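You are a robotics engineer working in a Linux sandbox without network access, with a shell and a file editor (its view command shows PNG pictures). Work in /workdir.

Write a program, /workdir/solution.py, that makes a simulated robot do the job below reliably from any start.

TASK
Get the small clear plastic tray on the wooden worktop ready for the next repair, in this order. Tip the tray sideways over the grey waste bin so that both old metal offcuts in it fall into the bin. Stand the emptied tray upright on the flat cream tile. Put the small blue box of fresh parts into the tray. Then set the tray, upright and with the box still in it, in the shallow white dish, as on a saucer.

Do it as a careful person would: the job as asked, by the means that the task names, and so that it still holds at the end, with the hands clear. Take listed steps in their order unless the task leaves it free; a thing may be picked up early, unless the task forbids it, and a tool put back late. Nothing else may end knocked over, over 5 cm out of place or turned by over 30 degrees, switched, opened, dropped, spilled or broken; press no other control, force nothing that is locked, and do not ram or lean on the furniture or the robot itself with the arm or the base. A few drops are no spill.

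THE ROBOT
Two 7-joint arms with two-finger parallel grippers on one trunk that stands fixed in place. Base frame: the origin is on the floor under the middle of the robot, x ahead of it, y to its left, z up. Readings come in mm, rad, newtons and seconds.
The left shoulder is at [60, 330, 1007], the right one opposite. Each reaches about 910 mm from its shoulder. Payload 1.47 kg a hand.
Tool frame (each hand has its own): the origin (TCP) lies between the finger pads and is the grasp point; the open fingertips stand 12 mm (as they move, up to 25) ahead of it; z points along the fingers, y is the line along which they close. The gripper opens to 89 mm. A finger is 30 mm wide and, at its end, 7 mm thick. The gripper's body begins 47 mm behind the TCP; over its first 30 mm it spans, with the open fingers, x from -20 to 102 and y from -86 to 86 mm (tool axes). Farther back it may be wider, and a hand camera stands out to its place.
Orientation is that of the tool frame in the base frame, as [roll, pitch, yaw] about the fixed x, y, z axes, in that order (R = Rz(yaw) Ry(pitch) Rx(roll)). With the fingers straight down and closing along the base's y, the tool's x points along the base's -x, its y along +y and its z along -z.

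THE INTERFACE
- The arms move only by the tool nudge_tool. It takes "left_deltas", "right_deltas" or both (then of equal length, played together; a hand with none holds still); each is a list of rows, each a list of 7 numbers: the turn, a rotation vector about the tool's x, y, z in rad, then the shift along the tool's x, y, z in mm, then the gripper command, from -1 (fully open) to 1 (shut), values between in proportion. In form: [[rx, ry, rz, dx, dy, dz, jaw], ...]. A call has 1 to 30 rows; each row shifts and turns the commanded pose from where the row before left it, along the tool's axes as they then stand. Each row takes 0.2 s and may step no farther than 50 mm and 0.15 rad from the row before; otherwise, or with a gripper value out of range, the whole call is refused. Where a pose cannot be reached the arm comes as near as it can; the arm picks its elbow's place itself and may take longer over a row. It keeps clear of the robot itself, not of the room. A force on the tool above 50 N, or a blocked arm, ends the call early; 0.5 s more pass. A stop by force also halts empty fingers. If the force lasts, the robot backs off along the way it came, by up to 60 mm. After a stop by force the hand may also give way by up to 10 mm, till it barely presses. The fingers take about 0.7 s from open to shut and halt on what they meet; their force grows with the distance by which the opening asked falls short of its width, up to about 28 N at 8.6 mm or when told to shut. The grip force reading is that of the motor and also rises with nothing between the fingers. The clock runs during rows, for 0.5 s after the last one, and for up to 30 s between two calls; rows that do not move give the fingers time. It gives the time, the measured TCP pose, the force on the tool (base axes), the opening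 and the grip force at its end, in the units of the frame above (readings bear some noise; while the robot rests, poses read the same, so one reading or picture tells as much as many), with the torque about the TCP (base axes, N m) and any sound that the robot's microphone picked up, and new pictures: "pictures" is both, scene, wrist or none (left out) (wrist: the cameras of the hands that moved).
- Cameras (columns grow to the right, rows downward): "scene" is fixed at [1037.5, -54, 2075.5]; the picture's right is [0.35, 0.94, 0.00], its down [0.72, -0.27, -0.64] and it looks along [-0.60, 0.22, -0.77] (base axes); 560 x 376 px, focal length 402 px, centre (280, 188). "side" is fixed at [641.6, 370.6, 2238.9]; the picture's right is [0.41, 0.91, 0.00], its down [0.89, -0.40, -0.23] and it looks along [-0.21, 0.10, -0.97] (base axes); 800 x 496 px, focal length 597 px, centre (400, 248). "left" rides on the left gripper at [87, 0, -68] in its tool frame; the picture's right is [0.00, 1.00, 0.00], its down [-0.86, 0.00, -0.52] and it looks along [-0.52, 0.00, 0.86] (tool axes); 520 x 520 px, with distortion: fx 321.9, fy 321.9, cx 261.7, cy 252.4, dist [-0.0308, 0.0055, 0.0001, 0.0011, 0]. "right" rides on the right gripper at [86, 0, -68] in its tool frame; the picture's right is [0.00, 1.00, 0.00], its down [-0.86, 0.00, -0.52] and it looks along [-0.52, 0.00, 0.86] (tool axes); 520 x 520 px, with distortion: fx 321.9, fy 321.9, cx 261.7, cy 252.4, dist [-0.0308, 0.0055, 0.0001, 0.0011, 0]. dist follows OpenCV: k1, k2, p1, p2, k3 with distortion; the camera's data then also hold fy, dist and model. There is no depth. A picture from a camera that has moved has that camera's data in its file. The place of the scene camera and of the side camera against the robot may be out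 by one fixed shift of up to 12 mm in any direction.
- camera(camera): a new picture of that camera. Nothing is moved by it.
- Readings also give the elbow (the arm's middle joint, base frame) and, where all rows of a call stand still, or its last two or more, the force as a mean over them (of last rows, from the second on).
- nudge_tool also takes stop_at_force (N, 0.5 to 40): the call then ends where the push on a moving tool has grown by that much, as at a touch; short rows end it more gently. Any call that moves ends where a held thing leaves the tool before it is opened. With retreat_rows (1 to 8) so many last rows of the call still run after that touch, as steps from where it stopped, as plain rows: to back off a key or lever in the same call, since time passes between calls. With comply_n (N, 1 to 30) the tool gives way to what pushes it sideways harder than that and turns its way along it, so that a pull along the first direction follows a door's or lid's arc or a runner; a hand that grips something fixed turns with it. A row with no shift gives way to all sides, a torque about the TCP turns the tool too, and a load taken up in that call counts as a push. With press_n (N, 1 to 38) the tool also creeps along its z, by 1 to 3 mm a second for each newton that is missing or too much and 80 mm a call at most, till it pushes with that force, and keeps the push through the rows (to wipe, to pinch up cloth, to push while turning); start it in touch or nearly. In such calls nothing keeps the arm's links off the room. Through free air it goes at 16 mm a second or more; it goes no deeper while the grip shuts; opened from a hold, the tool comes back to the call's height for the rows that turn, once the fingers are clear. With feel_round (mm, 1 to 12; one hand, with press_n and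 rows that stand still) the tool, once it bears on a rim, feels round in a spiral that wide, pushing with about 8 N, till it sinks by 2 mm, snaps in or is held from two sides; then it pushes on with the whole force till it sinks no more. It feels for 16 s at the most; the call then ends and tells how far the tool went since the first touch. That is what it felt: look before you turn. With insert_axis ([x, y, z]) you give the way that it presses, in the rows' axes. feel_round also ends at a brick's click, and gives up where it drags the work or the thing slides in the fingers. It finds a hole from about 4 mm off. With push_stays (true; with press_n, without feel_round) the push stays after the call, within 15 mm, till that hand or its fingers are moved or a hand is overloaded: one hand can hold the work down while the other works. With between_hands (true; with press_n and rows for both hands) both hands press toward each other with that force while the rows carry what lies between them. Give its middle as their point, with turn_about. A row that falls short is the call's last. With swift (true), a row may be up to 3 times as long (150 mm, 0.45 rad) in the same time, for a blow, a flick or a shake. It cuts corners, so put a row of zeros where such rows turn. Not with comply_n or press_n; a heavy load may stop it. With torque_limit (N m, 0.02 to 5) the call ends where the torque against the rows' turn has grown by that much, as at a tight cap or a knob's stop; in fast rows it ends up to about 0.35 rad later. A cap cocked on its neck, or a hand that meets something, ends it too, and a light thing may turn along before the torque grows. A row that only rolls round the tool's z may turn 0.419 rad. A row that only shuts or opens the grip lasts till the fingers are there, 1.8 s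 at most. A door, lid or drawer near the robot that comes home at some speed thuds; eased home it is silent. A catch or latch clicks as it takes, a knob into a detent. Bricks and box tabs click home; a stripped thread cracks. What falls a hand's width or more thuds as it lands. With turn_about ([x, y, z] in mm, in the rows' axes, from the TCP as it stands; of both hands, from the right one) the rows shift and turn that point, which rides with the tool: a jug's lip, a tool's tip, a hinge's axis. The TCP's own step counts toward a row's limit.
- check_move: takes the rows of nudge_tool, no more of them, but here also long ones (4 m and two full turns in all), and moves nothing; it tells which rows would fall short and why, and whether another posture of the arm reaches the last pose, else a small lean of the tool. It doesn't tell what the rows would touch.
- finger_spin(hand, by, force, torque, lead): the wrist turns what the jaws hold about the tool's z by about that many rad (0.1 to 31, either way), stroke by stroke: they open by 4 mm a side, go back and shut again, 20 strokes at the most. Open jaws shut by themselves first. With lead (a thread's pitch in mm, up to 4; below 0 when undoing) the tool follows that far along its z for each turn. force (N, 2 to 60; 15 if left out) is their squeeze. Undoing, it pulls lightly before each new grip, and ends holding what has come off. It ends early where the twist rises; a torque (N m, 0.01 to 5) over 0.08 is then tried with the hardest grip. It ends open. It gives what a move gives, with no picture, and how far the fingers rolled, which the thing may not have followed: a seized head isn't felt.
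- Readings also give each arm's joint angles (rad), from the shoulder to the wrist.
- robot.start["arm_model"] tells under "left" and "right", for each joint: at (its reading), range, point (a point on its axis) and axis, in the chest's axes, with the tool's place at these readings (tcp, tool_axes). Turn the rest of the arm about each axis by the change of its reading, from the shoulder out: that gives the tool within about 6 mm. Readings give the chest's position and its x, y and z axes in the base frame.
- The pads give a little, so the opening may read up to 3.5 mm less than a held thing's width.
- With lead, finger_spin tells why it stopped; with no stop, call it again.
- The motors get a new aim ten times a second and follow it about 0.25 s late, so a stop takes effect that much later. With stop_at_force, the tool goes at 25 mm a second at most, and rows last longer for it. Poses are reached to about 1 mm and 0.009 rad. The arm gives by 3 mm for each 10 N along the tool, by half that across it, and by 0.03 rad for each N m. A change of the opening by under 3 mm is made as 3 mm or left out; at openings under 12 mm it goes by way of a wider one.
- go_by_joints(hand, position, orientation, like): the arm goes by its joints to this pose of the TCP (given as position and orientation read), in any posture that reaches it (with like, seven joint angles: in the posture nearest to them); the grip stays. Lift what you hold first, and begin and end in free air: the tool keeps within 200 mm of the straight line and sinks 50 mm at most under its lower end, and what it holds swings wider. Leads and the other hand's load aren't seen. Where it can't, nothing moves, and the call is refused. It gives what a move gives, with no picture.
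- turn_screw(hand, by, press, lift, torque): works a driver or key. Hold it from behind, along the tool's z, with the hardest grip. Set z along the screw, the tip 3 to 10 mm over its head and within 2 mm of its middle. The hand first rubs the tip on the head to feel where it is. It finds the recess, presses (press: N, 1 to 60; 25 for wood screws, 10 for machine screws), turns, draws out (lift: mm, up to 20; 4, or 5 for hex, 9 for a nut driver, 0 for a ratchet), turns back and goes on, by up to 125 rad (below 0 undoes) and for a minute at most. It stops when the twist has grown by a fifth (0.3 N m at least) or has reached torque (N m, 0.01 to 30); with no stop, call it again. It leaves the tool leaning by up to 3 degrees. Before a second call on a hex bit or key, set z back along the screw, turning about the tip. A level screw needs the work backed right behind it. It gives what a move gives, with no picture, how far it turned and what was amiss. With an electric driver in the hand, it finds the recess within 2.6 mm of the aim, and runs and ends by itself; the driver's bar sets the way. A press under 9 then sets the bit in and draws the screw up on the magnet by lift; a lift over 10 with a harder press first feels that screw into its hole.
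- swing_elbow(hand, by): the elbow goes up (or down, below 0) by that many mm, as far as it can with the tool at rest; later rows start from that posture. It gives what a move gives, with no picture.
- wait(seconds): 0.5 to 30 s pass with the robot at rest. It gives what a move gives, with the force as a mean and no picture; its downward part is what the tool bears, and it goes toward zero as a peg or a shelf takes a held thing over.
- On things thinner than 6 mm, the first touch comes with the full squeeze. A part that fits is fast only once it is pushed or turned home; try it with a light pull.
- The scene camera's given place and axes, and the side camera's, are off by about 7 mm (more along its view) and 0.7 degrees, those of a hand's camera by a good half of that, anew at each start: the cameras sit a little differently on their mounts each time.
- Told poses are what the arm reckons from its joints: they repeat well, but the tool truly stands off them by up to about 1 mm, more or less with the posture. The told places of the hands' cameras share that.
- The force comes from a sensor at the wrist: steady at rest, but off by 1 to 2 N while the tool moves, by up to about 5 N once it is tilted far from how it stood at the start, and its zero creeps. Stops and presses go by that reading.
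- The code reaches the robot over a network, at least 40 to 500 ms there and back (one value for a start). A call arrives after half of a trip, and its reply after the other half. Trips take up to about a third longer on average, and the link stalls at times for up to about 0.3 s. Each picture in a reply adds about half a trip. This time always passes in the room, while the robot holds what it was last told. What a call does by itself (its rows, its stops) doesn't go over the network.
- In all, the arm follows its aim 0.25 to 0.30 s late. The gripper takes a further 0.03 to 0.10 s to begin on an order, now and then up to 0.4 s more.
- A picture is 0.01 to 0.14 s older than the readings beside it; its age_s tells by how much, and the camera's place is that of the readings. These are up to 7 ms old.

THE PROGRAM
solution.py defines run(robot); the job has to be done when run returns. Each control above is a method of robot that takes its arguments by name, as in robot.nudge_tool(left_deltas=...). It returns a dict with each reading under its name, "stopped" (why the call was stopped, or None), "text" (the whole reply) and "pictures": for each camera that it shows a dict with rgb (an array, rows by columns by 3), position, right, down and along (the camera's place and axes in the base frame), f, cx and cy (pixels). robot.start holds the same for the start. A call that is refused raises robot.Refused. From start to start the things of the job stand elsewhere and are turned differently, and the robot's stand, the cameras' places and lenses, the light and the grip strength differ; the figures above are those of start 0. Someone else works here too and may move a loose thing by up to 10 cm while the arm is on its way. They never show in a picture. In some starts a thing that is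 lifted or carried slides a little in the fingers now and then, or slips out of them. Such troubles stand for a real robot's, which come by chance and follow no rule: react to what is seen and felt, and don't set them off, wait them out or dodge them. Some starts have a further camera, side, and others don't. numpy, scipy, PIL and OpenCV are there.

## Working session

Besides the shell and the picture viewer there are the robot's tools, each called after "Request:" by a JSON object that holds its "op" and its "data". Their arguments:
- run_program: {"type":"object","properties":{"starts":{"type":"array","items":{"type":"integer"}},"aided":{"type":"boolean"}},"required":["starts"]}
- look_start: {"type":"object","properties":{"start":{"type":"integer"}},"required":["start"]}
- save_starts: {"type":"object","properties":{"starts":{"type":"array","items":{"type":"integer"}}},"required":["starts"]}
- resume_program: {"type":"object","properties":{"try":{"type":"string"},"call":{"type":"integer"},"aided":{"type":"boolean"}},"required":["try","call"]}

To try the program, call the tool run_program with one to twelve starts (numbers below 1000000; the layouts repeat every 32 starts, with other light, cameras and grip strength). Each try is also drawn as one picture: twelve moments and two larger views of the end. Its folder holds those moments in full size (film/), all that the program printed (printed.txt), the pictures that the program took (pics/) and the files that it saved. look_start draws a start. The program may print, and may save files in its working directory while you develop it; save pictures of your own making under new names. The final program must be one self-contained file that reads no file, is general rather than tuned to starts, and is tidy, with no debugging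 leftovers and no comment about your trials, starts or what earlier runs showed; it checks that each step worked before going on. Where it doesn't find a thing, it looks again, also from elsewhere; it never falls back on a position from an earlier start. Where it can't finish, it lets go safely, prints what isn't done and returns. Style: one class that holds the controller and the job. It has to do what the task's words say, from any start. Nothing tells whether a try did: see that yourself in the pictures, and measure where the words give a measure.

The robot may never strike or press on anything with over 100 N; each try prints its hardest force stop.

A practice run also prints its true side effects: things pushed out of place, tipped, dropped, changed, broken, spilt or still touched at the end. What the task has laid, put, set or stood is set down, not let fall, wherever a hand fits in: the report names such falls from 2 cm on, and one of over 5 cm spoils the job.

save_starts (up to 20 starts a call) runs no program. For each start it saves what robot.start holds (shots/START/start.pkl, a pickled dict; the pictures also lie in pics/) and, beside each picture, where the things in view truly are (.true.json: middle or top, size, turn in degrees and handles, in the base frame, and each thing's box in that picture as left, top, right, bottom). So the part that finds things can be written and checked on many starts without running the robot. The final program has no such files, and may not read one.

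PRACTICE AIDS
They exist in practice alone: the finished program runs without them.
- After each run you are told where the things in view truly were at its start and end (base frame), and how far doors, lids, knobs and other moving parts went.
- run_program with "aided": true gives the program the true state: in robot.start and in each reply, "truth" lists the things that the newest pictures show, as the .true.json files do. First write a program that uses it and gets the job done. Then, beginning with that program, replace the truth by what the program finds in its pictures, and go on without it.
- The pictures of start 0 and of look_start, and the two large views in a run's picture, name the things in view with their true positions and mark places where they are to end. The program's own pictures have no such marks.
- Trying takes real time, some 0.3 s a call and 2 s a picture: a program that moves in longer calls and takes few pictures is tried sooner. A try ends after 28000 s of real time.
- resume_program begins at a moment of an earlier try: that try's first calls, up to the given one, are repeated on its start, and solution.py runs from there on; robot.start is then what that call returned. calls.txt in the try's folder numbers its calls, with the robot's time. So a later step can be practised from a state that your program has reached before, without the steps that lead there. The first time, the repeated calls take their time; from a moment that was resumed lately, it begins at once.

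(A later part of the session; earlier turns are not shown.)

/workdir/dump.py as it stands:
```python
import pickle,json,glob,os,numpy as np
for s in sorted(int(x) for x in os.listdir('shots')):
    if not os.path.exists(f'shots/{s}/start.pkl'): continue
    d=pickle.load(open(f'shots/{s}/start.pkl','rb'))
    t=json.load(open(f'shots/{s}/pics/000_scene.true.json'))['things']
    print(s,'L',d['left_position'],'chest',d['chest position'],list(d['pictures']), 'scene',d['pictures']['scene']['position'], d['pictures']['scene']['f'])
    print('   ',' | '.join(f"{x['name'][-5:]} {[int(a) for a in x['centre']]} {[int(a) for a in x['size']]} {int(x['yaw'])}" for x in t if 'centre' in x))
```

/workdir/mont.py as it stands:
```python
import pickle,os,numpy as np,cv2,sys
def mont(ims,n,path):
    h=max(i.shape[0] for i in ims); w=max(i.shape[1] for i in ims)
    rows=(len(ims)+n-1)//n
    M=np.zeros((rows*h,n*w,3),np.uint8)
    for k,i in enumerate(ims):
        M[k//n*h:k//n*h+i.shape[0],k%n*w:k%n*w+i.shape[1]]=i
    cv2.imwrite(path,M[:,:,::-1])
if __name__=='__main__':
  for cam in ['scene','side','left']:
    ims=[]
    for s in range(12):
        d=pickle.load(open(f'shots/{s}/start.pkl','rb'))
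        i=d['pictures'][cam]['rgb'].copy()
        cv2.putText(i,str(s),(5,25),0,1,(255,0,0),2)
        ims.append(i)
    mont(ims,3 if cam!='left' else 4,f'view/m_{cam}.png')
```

View /workdir/view/m_scene.png

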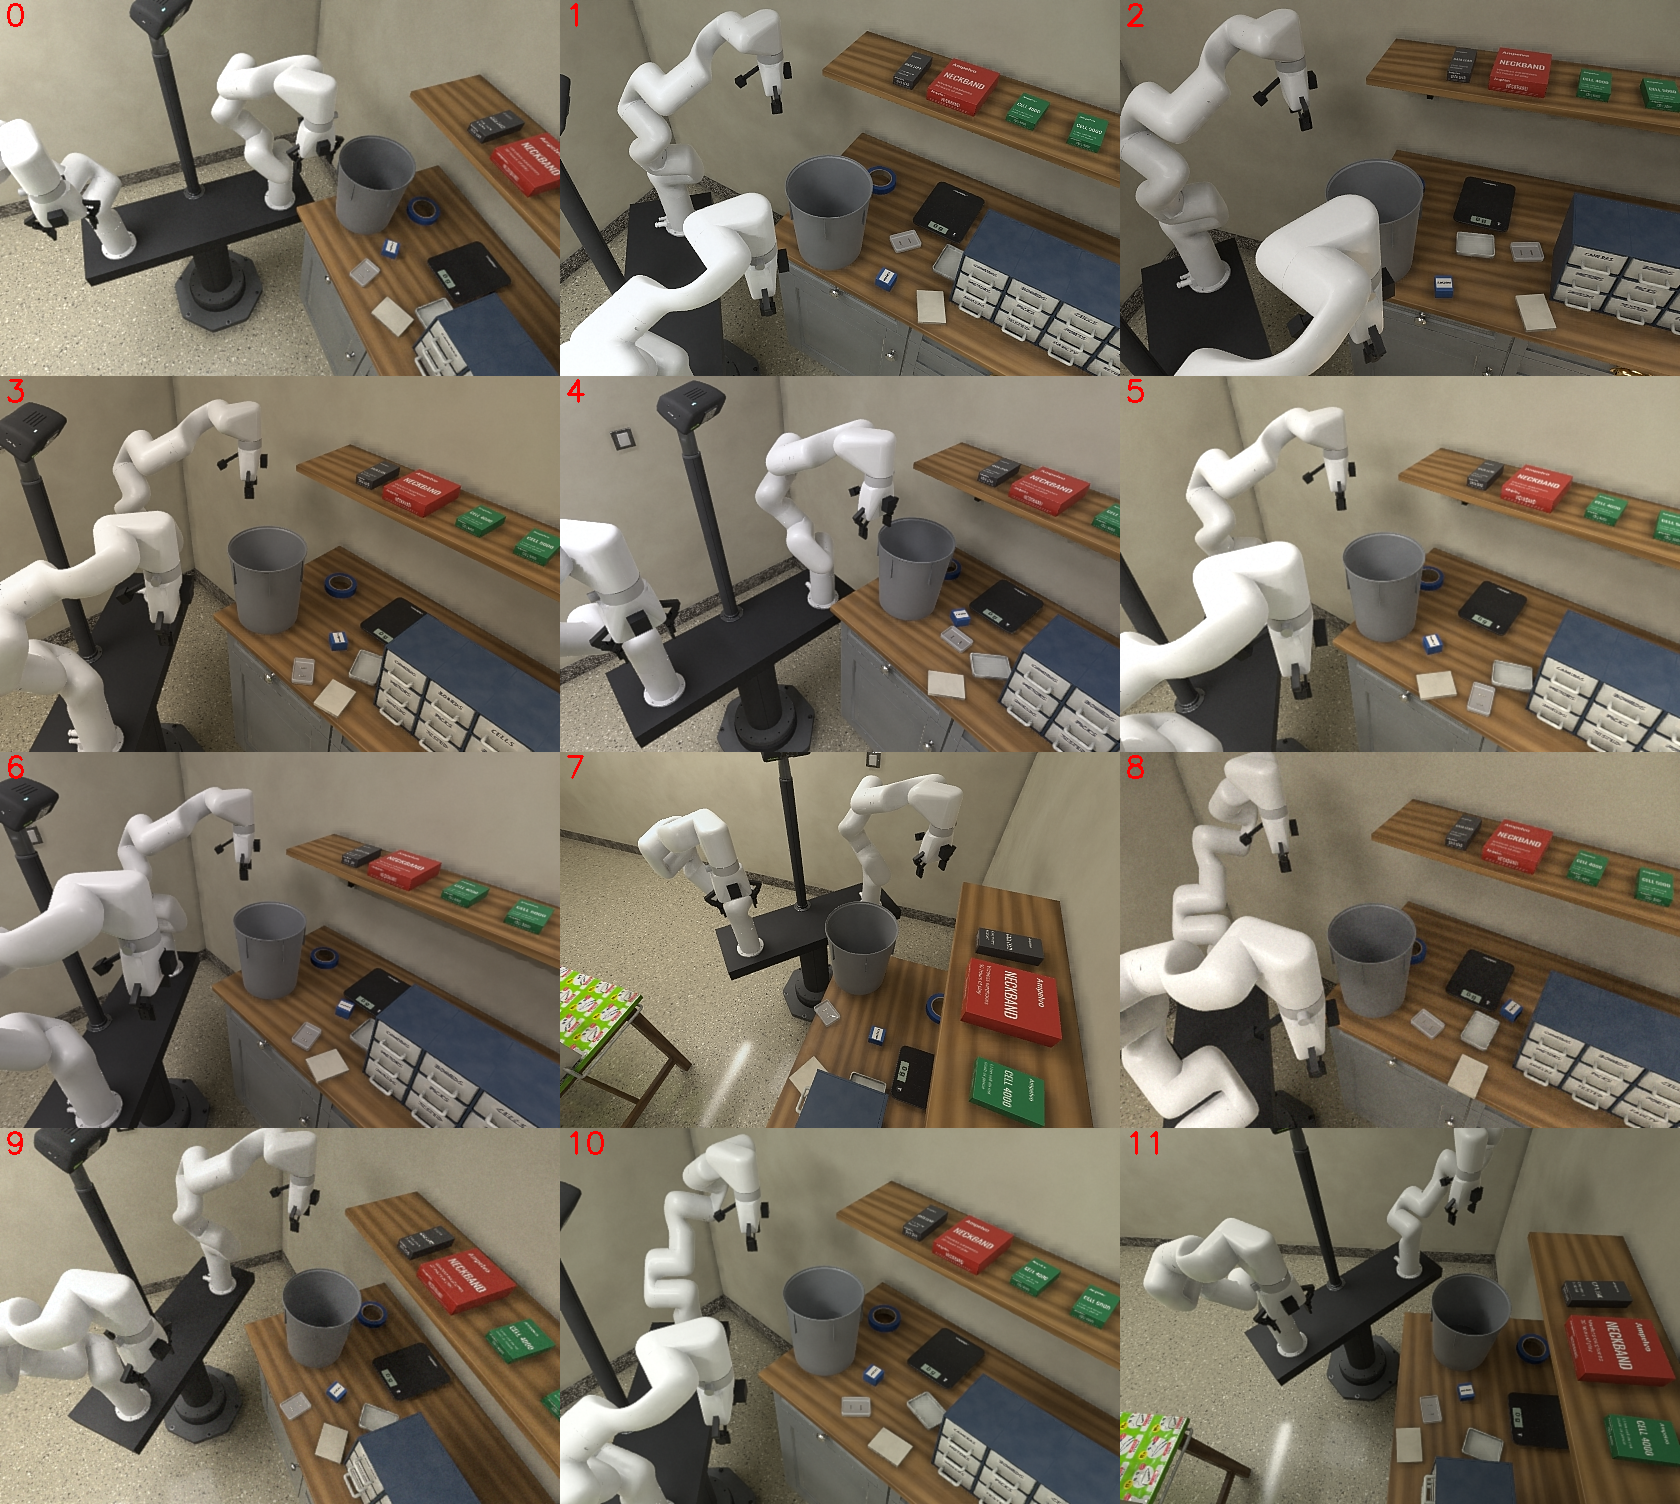

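View /workdir/view/m_side.png

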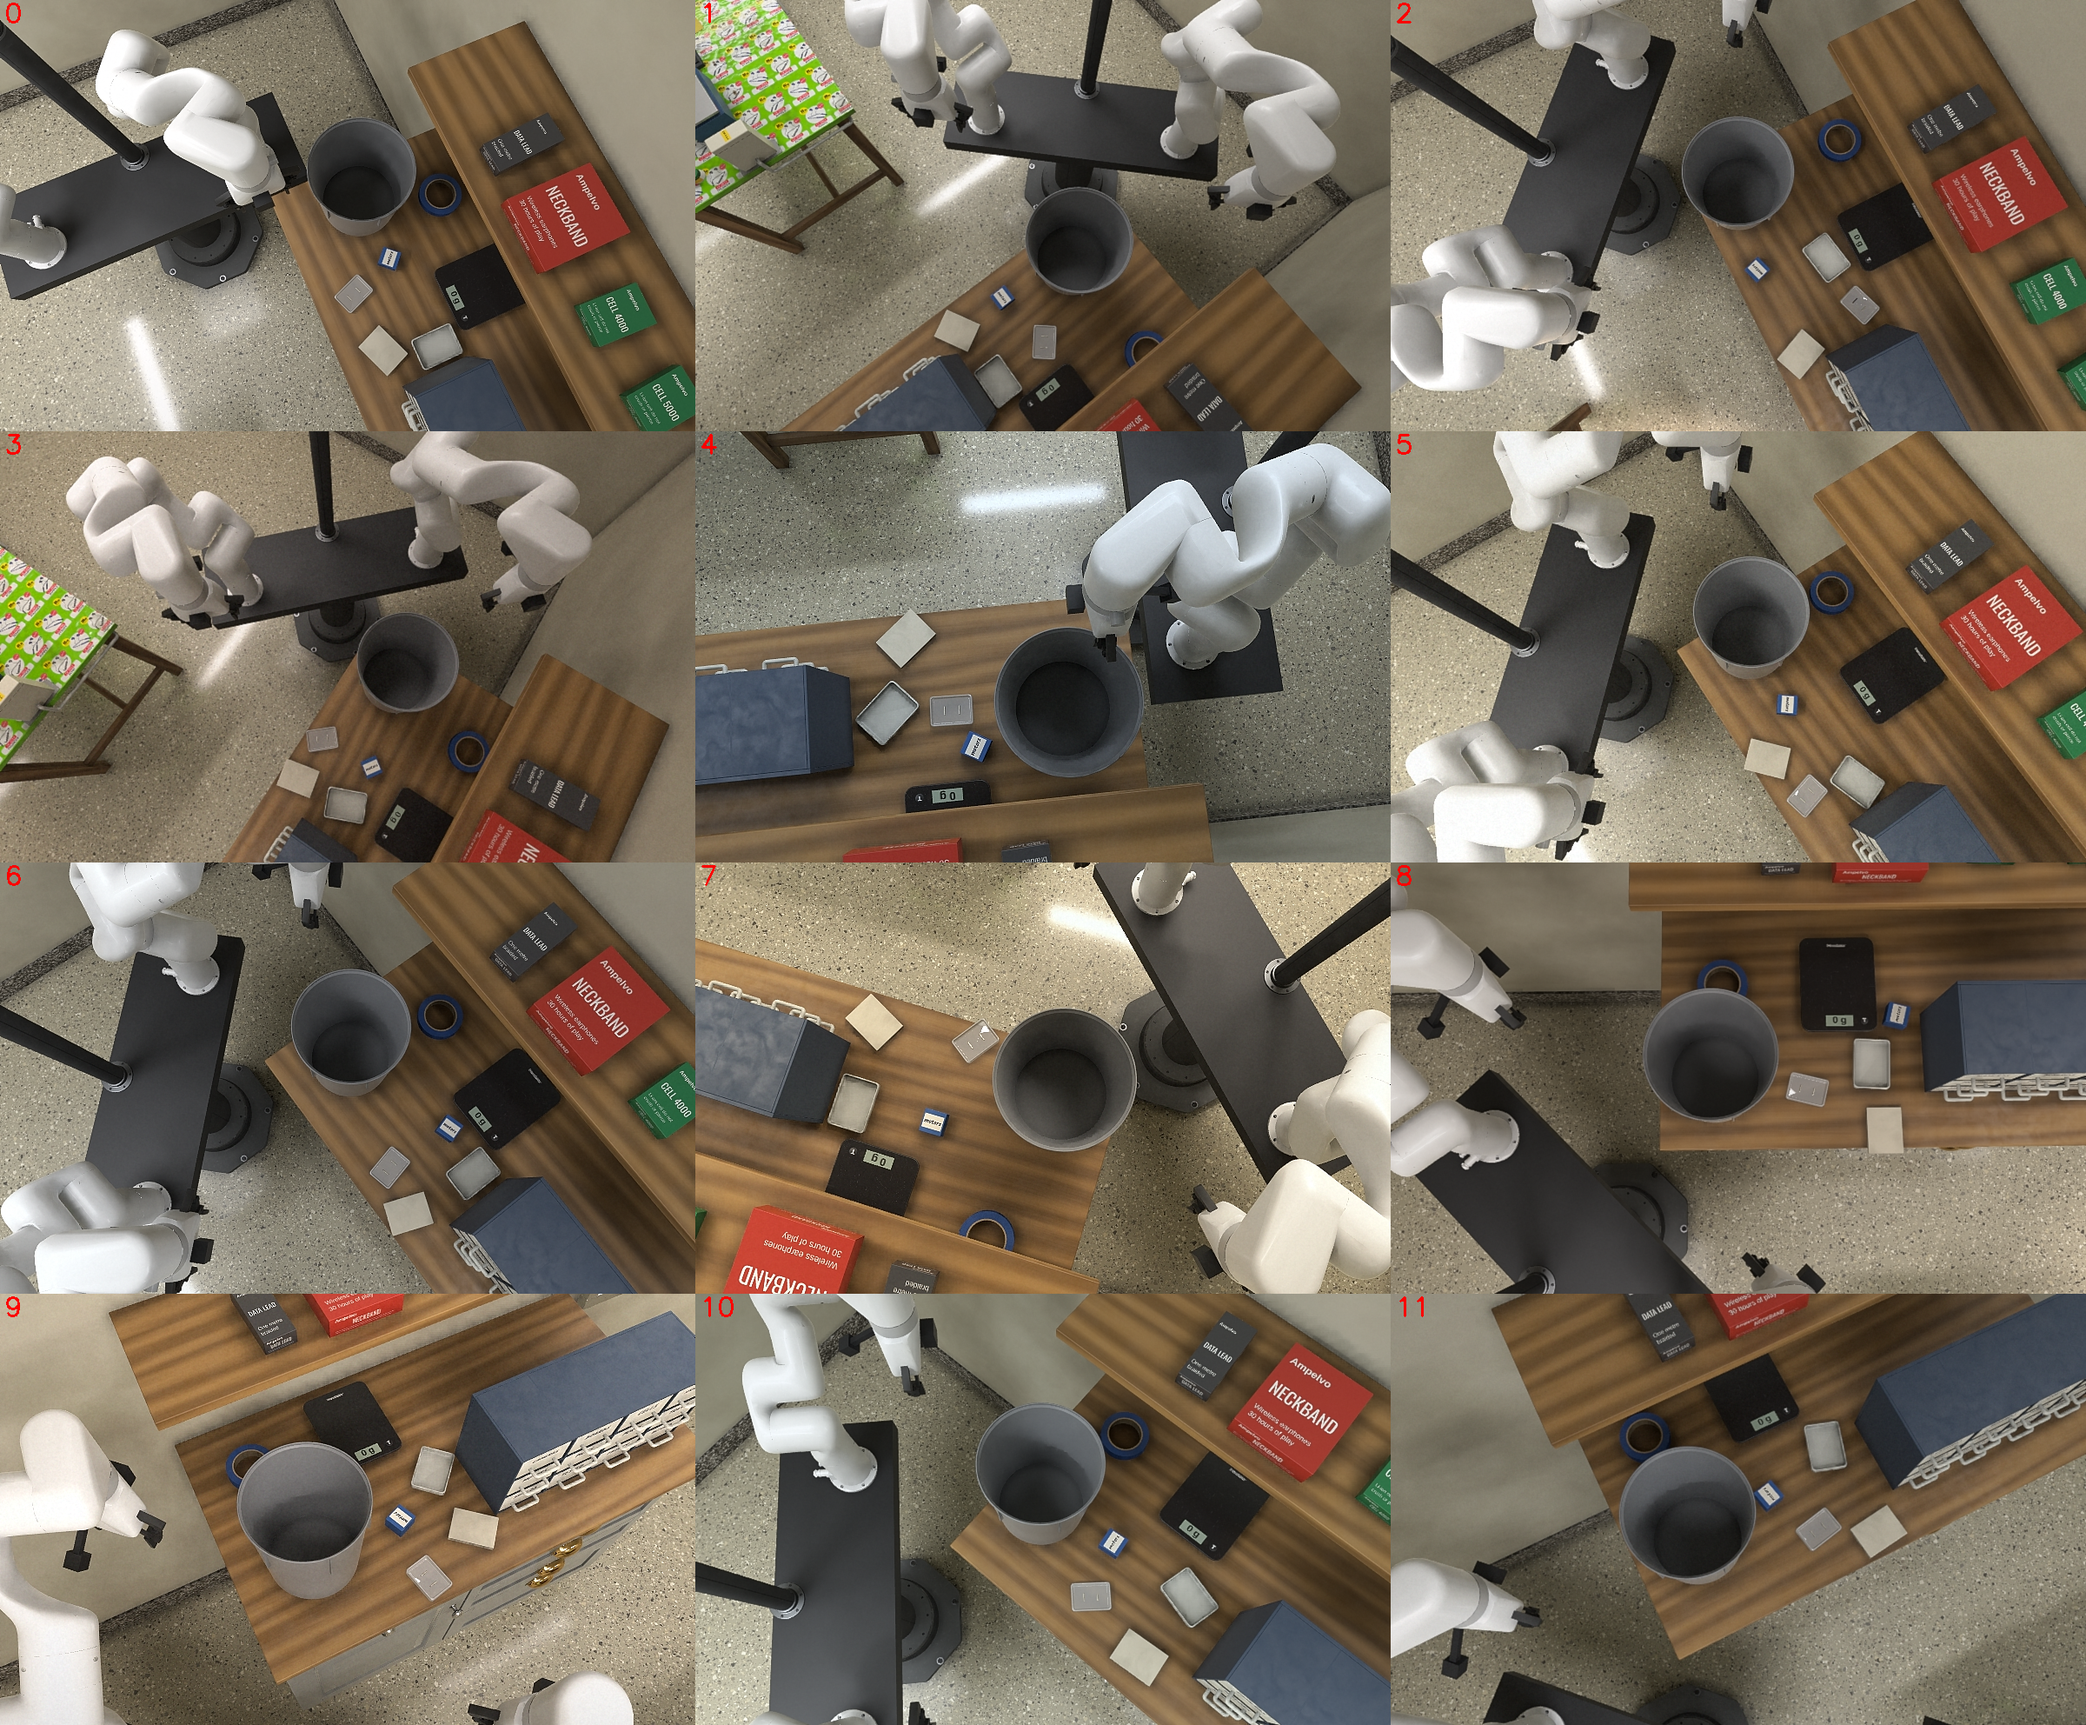

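View /workdir/view/m_left.png

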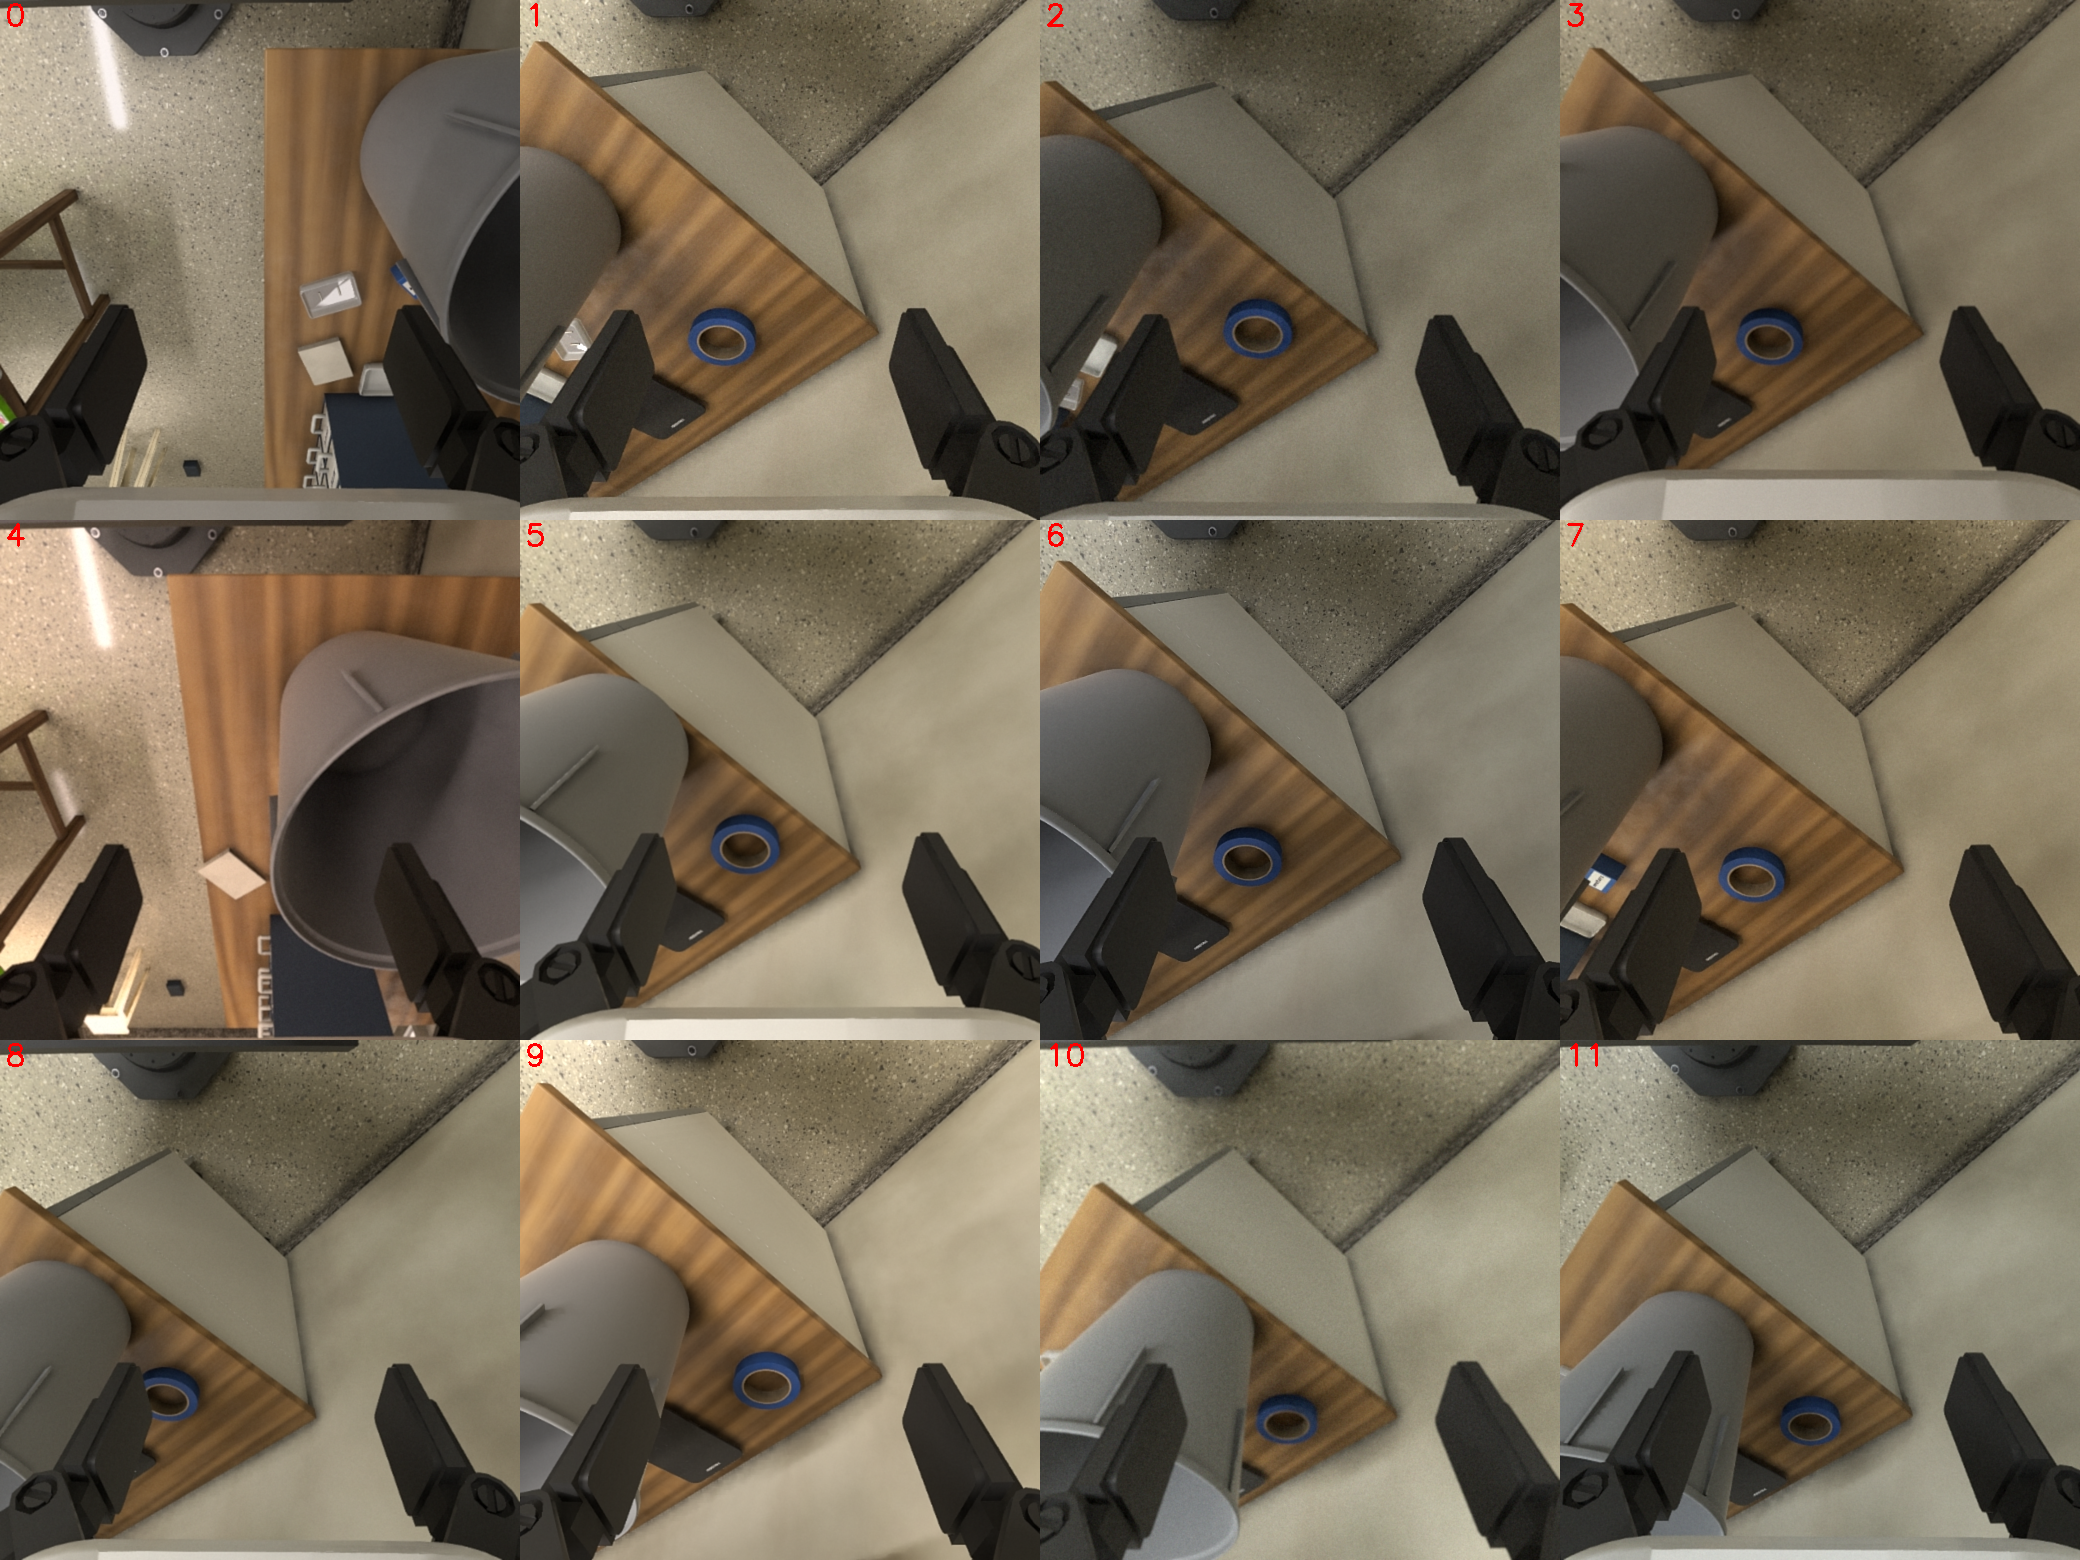

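```bash
cd /workdir
python3 - <<'E'
import pickle,numpy as np,cv2
from mont import mont
ims=[]
def crop(s,cam,P,r=45):
    d=pickle.load(open(f'shots/{s}/start.pkl','rb')); p=d['pictures'][cam]
    P=np.array(d[P+'_position'])+[0,0,110]
    v=P-p['position']; z=v@p['along']; u=p['cx']+p['f']*(v@p['right'])/z; w=p['cy']+p['f']*(v@p['down'])/z
    k=200*p['f']/z
    M=np.array([[k/200,0,u-k],[0,k/200,w-k]])
    return cv2.warpAffine(p['rgb'],M,(400,400),flags=cv2.INTER_CUBIC|cv2.WARP_INVERSE_MAP)
for s,c,a in [(3,'scene','left'),(5,'scene','right'),(6,'scene','right'),(4,'scene','right'),(15,'scene','right'),(29,'scene','right'),(7,'scene','right'),(9,'side','left')]:
    ims.append(crop(s,c,a))
mont(ims,4,'view/grip.png')
E
```

```text
(no output)
```

View /workdir/view/grip.png

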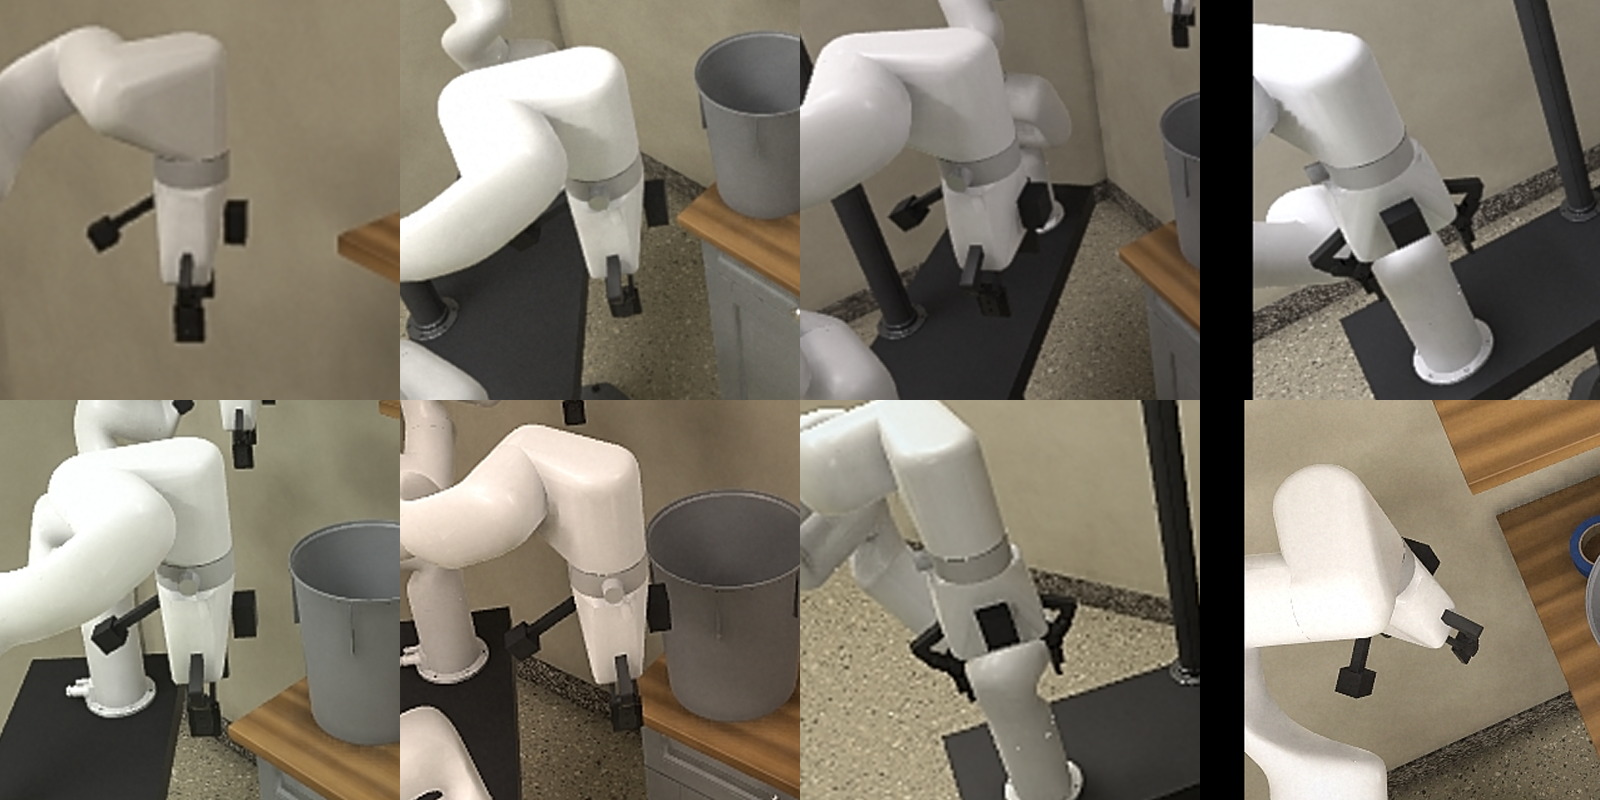

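```bash
cd /workdir; cat > devbase.py <<'E'
import numpy as np, pickle, cv2, time
from scipy.spatial.transform import Rotation as Rot
def pose_of(r,h):
    T=np.eye(4); T[:3,:3]=Rot.from_euler('xyz',r[h+'_orientation']).as_matrix(); T[:3,3]=r[h+'_position']; return T
def mk(p,z,xhint):
    z=np.array(z,float); z/=np.linalg.norm(z); x=np.array(xhint,float); x-=z*(x@z); x/=np.linalg.norm(x)
    T=np.eye(4); T[:3,0]=x; T[:3,1]=np.cross(z,x); T[:3,2]=z; T[:3,3]=p; return T
class Dev:
    def __init__(s,robot):
        s.r=robot; s.last=robot.start; s.jaw={'left':-1,'right':-1}; s.log=[('start',{},robot.start)]
    def call(s,name,**k):
        try: o=getattr(s.r,name)(**k)
        except s.r.Refused as e:
            print('REFUSED',name,e); return None
        if 'left_position' in o: s.last=o
        s.log.append((name,k,o)); return o
    def rows(s,h,T,step=40,rstep=0.12,A=None):
        A=pose_of(s.last,h) if A is None else A
        rv=Rot.from_matrix(A[:3,:3].T@T[:3,:3]).as_rotvec(); d=T[:3,3]-A[:3,3]
        n=max(1,int(np.ceil(max(np.linalg.norm(d)/step,np.linalg.norm(rv)/rstep))))
        R=A[:3,:3]; rows=[]
        for i in range(n):
            rows.append([*map(float,rv/n),*map(float,R.T@d/n),s.jaw[h]]); R=R@Rot.from_rotvec(rv/n).as_matrix()
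        return rows
    def move(s,h,T,step=40,rstep=0.12,chunk=30,**k):
        rows=s.rows(h,T,step,rstep)
        for i in range(0,len(rows),chunk):
            o=s.call('nudge_tool',**{h+'_deltas':rows[i:i+chunk]},**k)
        E=np.linalg.inv(T)@pose_of(s.last,h)
        print('move',h,len(rows),o['stopped'],'err',E[:3,3].round(1),Rot.from_matrix(E[:3,:3]).as_rotvec().round(3),s.last[h+'_joint angles'],s.last['time_s'])
        return o
    def grip(s,h,j):
        s.jaw[h]=j; o=s.call('nudge_tool',**{h+'_deltas':[[0,0,0,0,0,0,j]]}); print('grip',j,o[h+'_finger_gap'],o[h+'_gripper_force']); return o
    def joints(s,h,T,like=None):
        k=dict(hand=h,position=[float(v) for v in T[:3,3]],orientation=[float(v) for v in Rot.from_matrix(T[:3,:3]).as_euler('xyz')])
        if like is not None: k['like']=[float(v) for v in like]
        o=s.call('go_by_joints',**k)
        if o:
            E=np.linalg.inv(T)@pose_of(s.last,h)
            print('gbj',o['stopped'],'err',E[:3,3].round(1),Rot.from_matrix(E[:3,:3]).as_rotvec().round(3),s.last[h+'_joint angles'],s.last['time_s'])
        return o
    def cam(s,c): return s.call('camera',camera=c)
    def save(s): pickle.dump(s.log,open('log.pkl','wb'))
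E
cat > exp1.py <<'E'
def run(robot):
    d=Dev(robot); h='right'
    print([k for k in dir(robot) if not k.startswith('_')])
    o=d.call('check_move',right_deltas=[[0,0,0,-100,0,0,-1]]); print(o)
    T=pose_of(d.last,h)
    d.move(h,mk([480,-330,1229],[0,0,-1],[-1,0,0]))
    o=d.cam('right'); print(o['text'], list(o))
    d.move(h,mk([480,-330,1229],[0,0,-1],[0,-1,0]),chunk=4)
    d.move(h,mk([480,-330,1229],[0,0,-1],[1,-0.1,0]),chunk=4)
    d.move(h,mk([620,-220,1229],[.5,.1,-.8],[1,0,0]),chunk=3); d.cam('right')
    d.move(h,mk([700,-200,1150],[.6,.1,-.8],[1,0,0]),chunk=3); d.cam('right')
    d.move(h,mk([790,-160,1100],[.7,.2,-.7],[1,0,0]),chunk=3); d.cam('right');d.cam('side');d.cam('scene')
    d.move(h,mk([810,-134,980],[.7,.2,-.7],[1,0,0]),chunk=3); d.cam('right')
    d.move(h,mk([721,-200,1000],[.6,.1,-.8],[1,0,0]),chunk=3); d.cam('right')
    d.move(h,mk([631,-161,980],[.5,0,-.86],[1,0,0]),chunk=3); d.cam('right')
    d.move(h,mk([631,-161,1100],[.5,0,-.86],[1,0,0]),chunk=3); d.cam('right')
    for by in (-60,-60,200):
        o=d.call('swing_elbow',hand=h,by=by); print(o['text'])
    q=np.array(d.last['right_joint angles'])
    T=mk([631,-200,1200],[.5,0,-.86],[1,0,0])
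    o=d.joints(h,T,q+[.3,0,-.3,0,0,0,0]); print(o['text'])
    d.joints(h,T,q+[-.3,0,.3,0,0,0,0])
    for j in (-.5,0,.5,.8,1,-1): d.grip(h,j)
    d.save()
E
cat devbase.py exp1.py > solution.py
```

```text
(no output)
```

Request:
{"op": "run_program", "data": {"starts": [3], "aided": true}}

```text
start 3: the program ran to its end; ended at 69 s after 81 calls; force stops 0; side effects: none; picture: runs/003_start3/film.png
truly, at the start (base frame, mm): screw tray middle [631.0, -161.0, 904.0], turned 176.0 degrees; waste bin middle [508.0, 85.0, 1030.0], turned -53.0 degrees; ceramic soldering tile middle [721.0, -248.0, 901.0], turned -123.0 degrees; motors box middle [735.0, -42.0, 912.0], turned 100.0 degrees; screw tray top [631.0, -161.0, 899.0], turned 176.0 degrees; parts dish middle [818.0, -134.0, 903.0], turned 68.0 degrees; cable box middle [831.0, 244.0, 1337.0], turned -42.0 degrees
truly, at the end (base frame, mm): screw tray middle [631.0, -161.0, 904.0], turned 176.0 degrees; waste bin middle [508.0, 85.0, 1030.0], turned -53.0 degrees; metal offcut middle [630.0, -176.0, 900.0], turned 176.0 degrees; metal offcut middle [632.0, -146.0, 900.0], turned 176.0 degrees; ceramic soldering tile middle [721.0, -248.0, 901.0], turned -123.0 degrees; motors box middle [735.0, -42.0, 912.0], turned 100.0 degrees; screw tray top [631.0, -161.0, 899.0], turned 176.0 degrees; parts dish middle [818.0, -134.0, 903.0], turned 68.0 degrees; cameras drawer middle [928.0, -246.0, 1072.0], slid to 0.0 (shut 0.0, open 130.0); motors drawer middle [928.0, -246.0, 997.0], slid to 0.0 (shut 0.0, open 130.0); shields drawer middle [928.0, -246.0, 922.0], slid to 0.0 (shut 0.0, open 130.0); cable box middle [831.0, 244.0, 1337.0], turned -42.0 degrees; boards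 drawer middle [1016.0, -334.0, 1072.0], slid to 0.0 (shut 0.0, open 130.0); kitchen scale tare button middle [916.0, -47.0, 914.0], slid to -0.0 (shut 0.0, open 2.0)
truly, parts that move: cameras drawer slides from 0 (shut) to 130 (open) mm: 0 at the start, 0 to 0 on the way, 0 at the end; motors drawer slides from 0 (shut) to 130 (open) mm: 0 at the start, 0 to 0 on the way, 0 at the end; shields drawer slides from 0 (shut) to 130 (open) mm: 0 at the start, 0 to 0 on the way, 0 at the end; boards drawer slides from 0 (shut) to 130 (open) mm: 0 at the start, 0 to 0 on the way, 0 at the end; kitchen scale tare button slides from 0 (shut) to 2 (open) mm: -0 at the start, -0 to -0 on the way, -0 at the end
ft_force: [0.2, -0.4, 0.1]
left_ft_torque: [0.06, 0.03, 0.01]
left_finger_gap: 88.8
left_gripper_force: 0.1
left_joint angles: [-1.443, -0.506, 0.916, 1.464, 0.429, 1.967, 2.724]
left_elbow: [87.1, 212.0, 1279.0]
right_position: [480.7, -329.8, 1228.9]
right_orientation: [-3.142, 0.002, -2.335]
right_ft_force: [0.1, -0.2, 0.1]
right_ft_torque: [0.03, 0.01, -0.01]
right_finger_gap: 88.8
right_gripper_force: 0.0
right_joint angles: [2.552, -1.173, -0.487, 1.175, -1.473, 2.691, -3.061]
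right_elbow: [283.2, -450.1, 1164.0]
right hand out of reach, approached as far as the arm can: row 1
chest position: [0.0, -0.1, 1007.0]
chest axes: [[1.0, 0.0, 0.0], [0.0, 1.0, 0.0], [0.0, 0.0, 1.0]]
time_s: 55.8
left_position: [433.4, 329.3, 1229.4]
left_orientation: [3.141, 0.0, 3.141]
left_ft_force: [0.1, -0.3, 0.0]
left_ft_torque: [0.05, 0.02, 0.01]
left_finger_gap: 88.8
left_gripper_force: 0.1
left_joint angles: [-1.443, -0.506, 0.916, 1.464, 0.429, 1.967, 2.724]
left_elbow: [87.1, 212.0, 1279.0]
right_position: [480.7, -329.8, 1228.9]
right_orientation: [-3.142, 0.002, -2.335]
right_ft_force: [0.0, -0.1, 0.0]
right_ft_torque: [0.02, 0.0, -0.01]
right_finger_gap: 88.8
right_gripper_force: 0.1
right_joint angles: [2.552, -1.173, -0.487, 1.175, -1.473, 2.691, -3.061]
right_elbow: [283.2, -450.1, 1164.0]
right hand out of reach, approached as far as the arm can: row 1
chest position: [0.0, -0.1, 1007.0]
chest axes: [[1.0, 0.0, 0.0], [0.0, 1.0, 0.0], [0.0, 0.0, 1.0]]
gbj None err [0.2 0.6 0.5] [ 0.004  0.    -0.   ] [0.66, 0.012, -0.396, 1.56, -0.143, 1.059, 0.302] 60.4
time_s: 60.4
left_position: [433.5, 329.1, 1229.4]
left_orientation: [3.14, 0.0, 3.14]
left_ft_force: [0.0, 0.0, -0.2]
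left_ft_torque: [0.0, 0.0, 0.0]
left_finger_gap: 88.8
left_gripper_force: 0.0
left_joint angles: [-1.443, -0.506, 0.918, 1.463, 0.429, 1.967, 2.724]
left_elbow: [87.1, 212.0, 1279.0]
right_position: [631.4, -200.6, 1199.7]
right_orientation: [-3.138, -0.527, 0.0]
right_ft_force: [-0.1, 0.1, -0.5]
right_ft_torque: [-0.02, -0.05, -0.02]
right_finger_gap: 88.8
right_gripper_force: 0.0
right_joint angles: [0.66, 0.012, -0.396, 1.56, -0.143, 1.059, 0.302]
right_elbow: [114.0, -314.1, 1299.0]
chest position: [0.0, -0.1, 1007.0]
chest axes: [[1.0, 0.0, 0.0], [0.0, 1.0, 0.0], [0.0, 0.0, 1.0]]
gbj None err [ 0.2  0.2 -0.1] [ 0.005  0.002 -0.002] [0.66, 0.012, -0.394, 1.56, -0.143, 1.059, 0.302] 61.2
grip -0.5 66.7 0.1
grip 0 43.9 0.2
grip 0.5 22.1 0.1
grip 0.8 7.9 0.0
grip 1 0.0 22.6
grip -1 88.8 0.0
```

```bash
cd /workdir; ls runs/003_start3 runs/003_start3/pics | head -40; grep -v -E '^(left_|right_|chest|time_s)' runs/003_start3/printed.txt | cut -c1-400 | head -50; head -12 runs/003_start3/calls.txt | cut -c1-200
```

```text
runs/003_start3:
calls.txt
film
film.png
log.pkl
pics
printed.txt
solution.py

runs/003_start3/pics:
000_left.json
000_left.png
000_right.json
000_right.png
000_scene.json
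000_scene.png
000_side.json
000_side.png
003_right.json
003_right.png
023_right.json
023_right.png
032_right.json
032_right.png
041_right.json
041_right.png
042_side.json
042_side.png
043_scene.json
043_scene.png
052_right.json
052_right.png
061_right.json
061_right.png
070_right.json
070_right.png
079_right.json
079_right.png
['Refused', 'start']
{'stopped': None, 'text': 'every row is in reach', 'every row is in reach': '', 'truth': [{'name': 'screw tray', 'centre': [631.0, -161.0, 904.0], 'size': [60.0, 85.0, 18.0], 'yaw': 176.0, 'tilt': 0, 'foot_top_z': [895.0, 913.0]}, {'name': 'waste bin', 'centre': [508.0, 85.0, 1030.0], 'size': [240.0, 240.0, 270.0], 'yaw': -53.0, 'tilt': 0, 'foot_top_z': [895.0, 1165.0]}, {'name': 'ceramic solderin
move right 4 None err [-0.1  0.1  0. ] [0.    0.002 0.   ] [1.176, -0.101, -1.073, 1.318, -0.093, 1.873, -3.063] 1.6
taken ['stopped', 'text', 'taken', 'truth', 'pictures']
move right 14 None err [-0.2 -0.7  0.1] [ 0.    -0.002  0.764] [2.552, -1.173, -0.487, 1.175, -1.473, 2.691, -3.061] 6.5
move right 19 None err [ 0.7 -0.3  0.1] [ 2.000e-03 -2.000e-03  2.235e+00] [2.552, -1.173, -0.487, 1.175, -1.473, 2.691, -3.061] 10.7
move right 20 None err [-111.3  109.   -84.9] [-0.696 -0.134  2.225] [2.552, -1.173, -0.487, 1.175, -1.473, 2.691, -3.061] 16.5
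move right 20 None err [-119.6  119.  -206.6] [-0.791 -0.177  2.196] [2.552, -1.173, -0.487, 1.175, -1.473, 2.691, -3.061] 22.5
move right 20 None err [-104.7  127.9 -337.3] [-0.983 -0.069  2.079] [2.552, -1.173, -0.487, 1.175, -1.473, 2.691, -3.061] 28.5
move right 20 None err [ -34.2  119.9 -439.5] [-0.983 -0.069  2.079] [2.552, -1.173, -0.487, 1.175, -1.473, 2.691, -3.061] 34.8
move right 20 None err [ -47.6  100.4 -338.6] [-0.791 -0.177  2.196] [2.552, -1.173, -0.487, 1.175, -1.473, 2.691, -3.061] 40.8
move right 20 None err [  -4.8  168.8 -290.7] [-0.61  -0.262  2.27 ] [2.552, -1.173, -0.487, 1.175, -1.473, 2.691, -3.061] 46.8
move right 20 None err [ -65.1  168.8 -187. ] [-0.61  -0.262  2.27 ] [2.552, -1.173, -0.487, 1.175, -1.473, 2.691, -3.061] 52.8
right hand out of reach, approached as far as the arm can: row 1
right hand out of reach, approached as far as the arm can: row 1
right hand out of reach, approached as far as the arm can: row 1
gbj None err [0.2 0.6 0.5] [ 0.004  0.    -0.   ] [0.66, 0.012, -0.396, 1.56, -0.143, 1.059, 0.302] 60.4
gbj None err [ 0.2  0.2 -0.1] [ 0.005  0.002 -0.002] [0.66, 0.012, -0.394, 1.56, -0.143, 1.059, 0.302] 61.2
grip -0.5 66.7 0.1
grip 0 43.9 0.2
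grip 0.5 22.1 0.1
grip 0.8 7.9 0.0
grip 1 0.0 22.6
grip -1 88.8 0.0
1 0.1 s check_move
2 1.6 s nudge_tool
3 1.7 s camera
4 3.2 s nudge_tool
5 4.8 s nudge_tool
6 5.7 s nudge_tool
7 6.5 s nudge_tool
8 7.3 s nudge_tool
9 8.2 s nudge_tool
10 9.0 s nudge_tool
11 9.8 s nudge_tool
12 10.7 s nudge_tool
```

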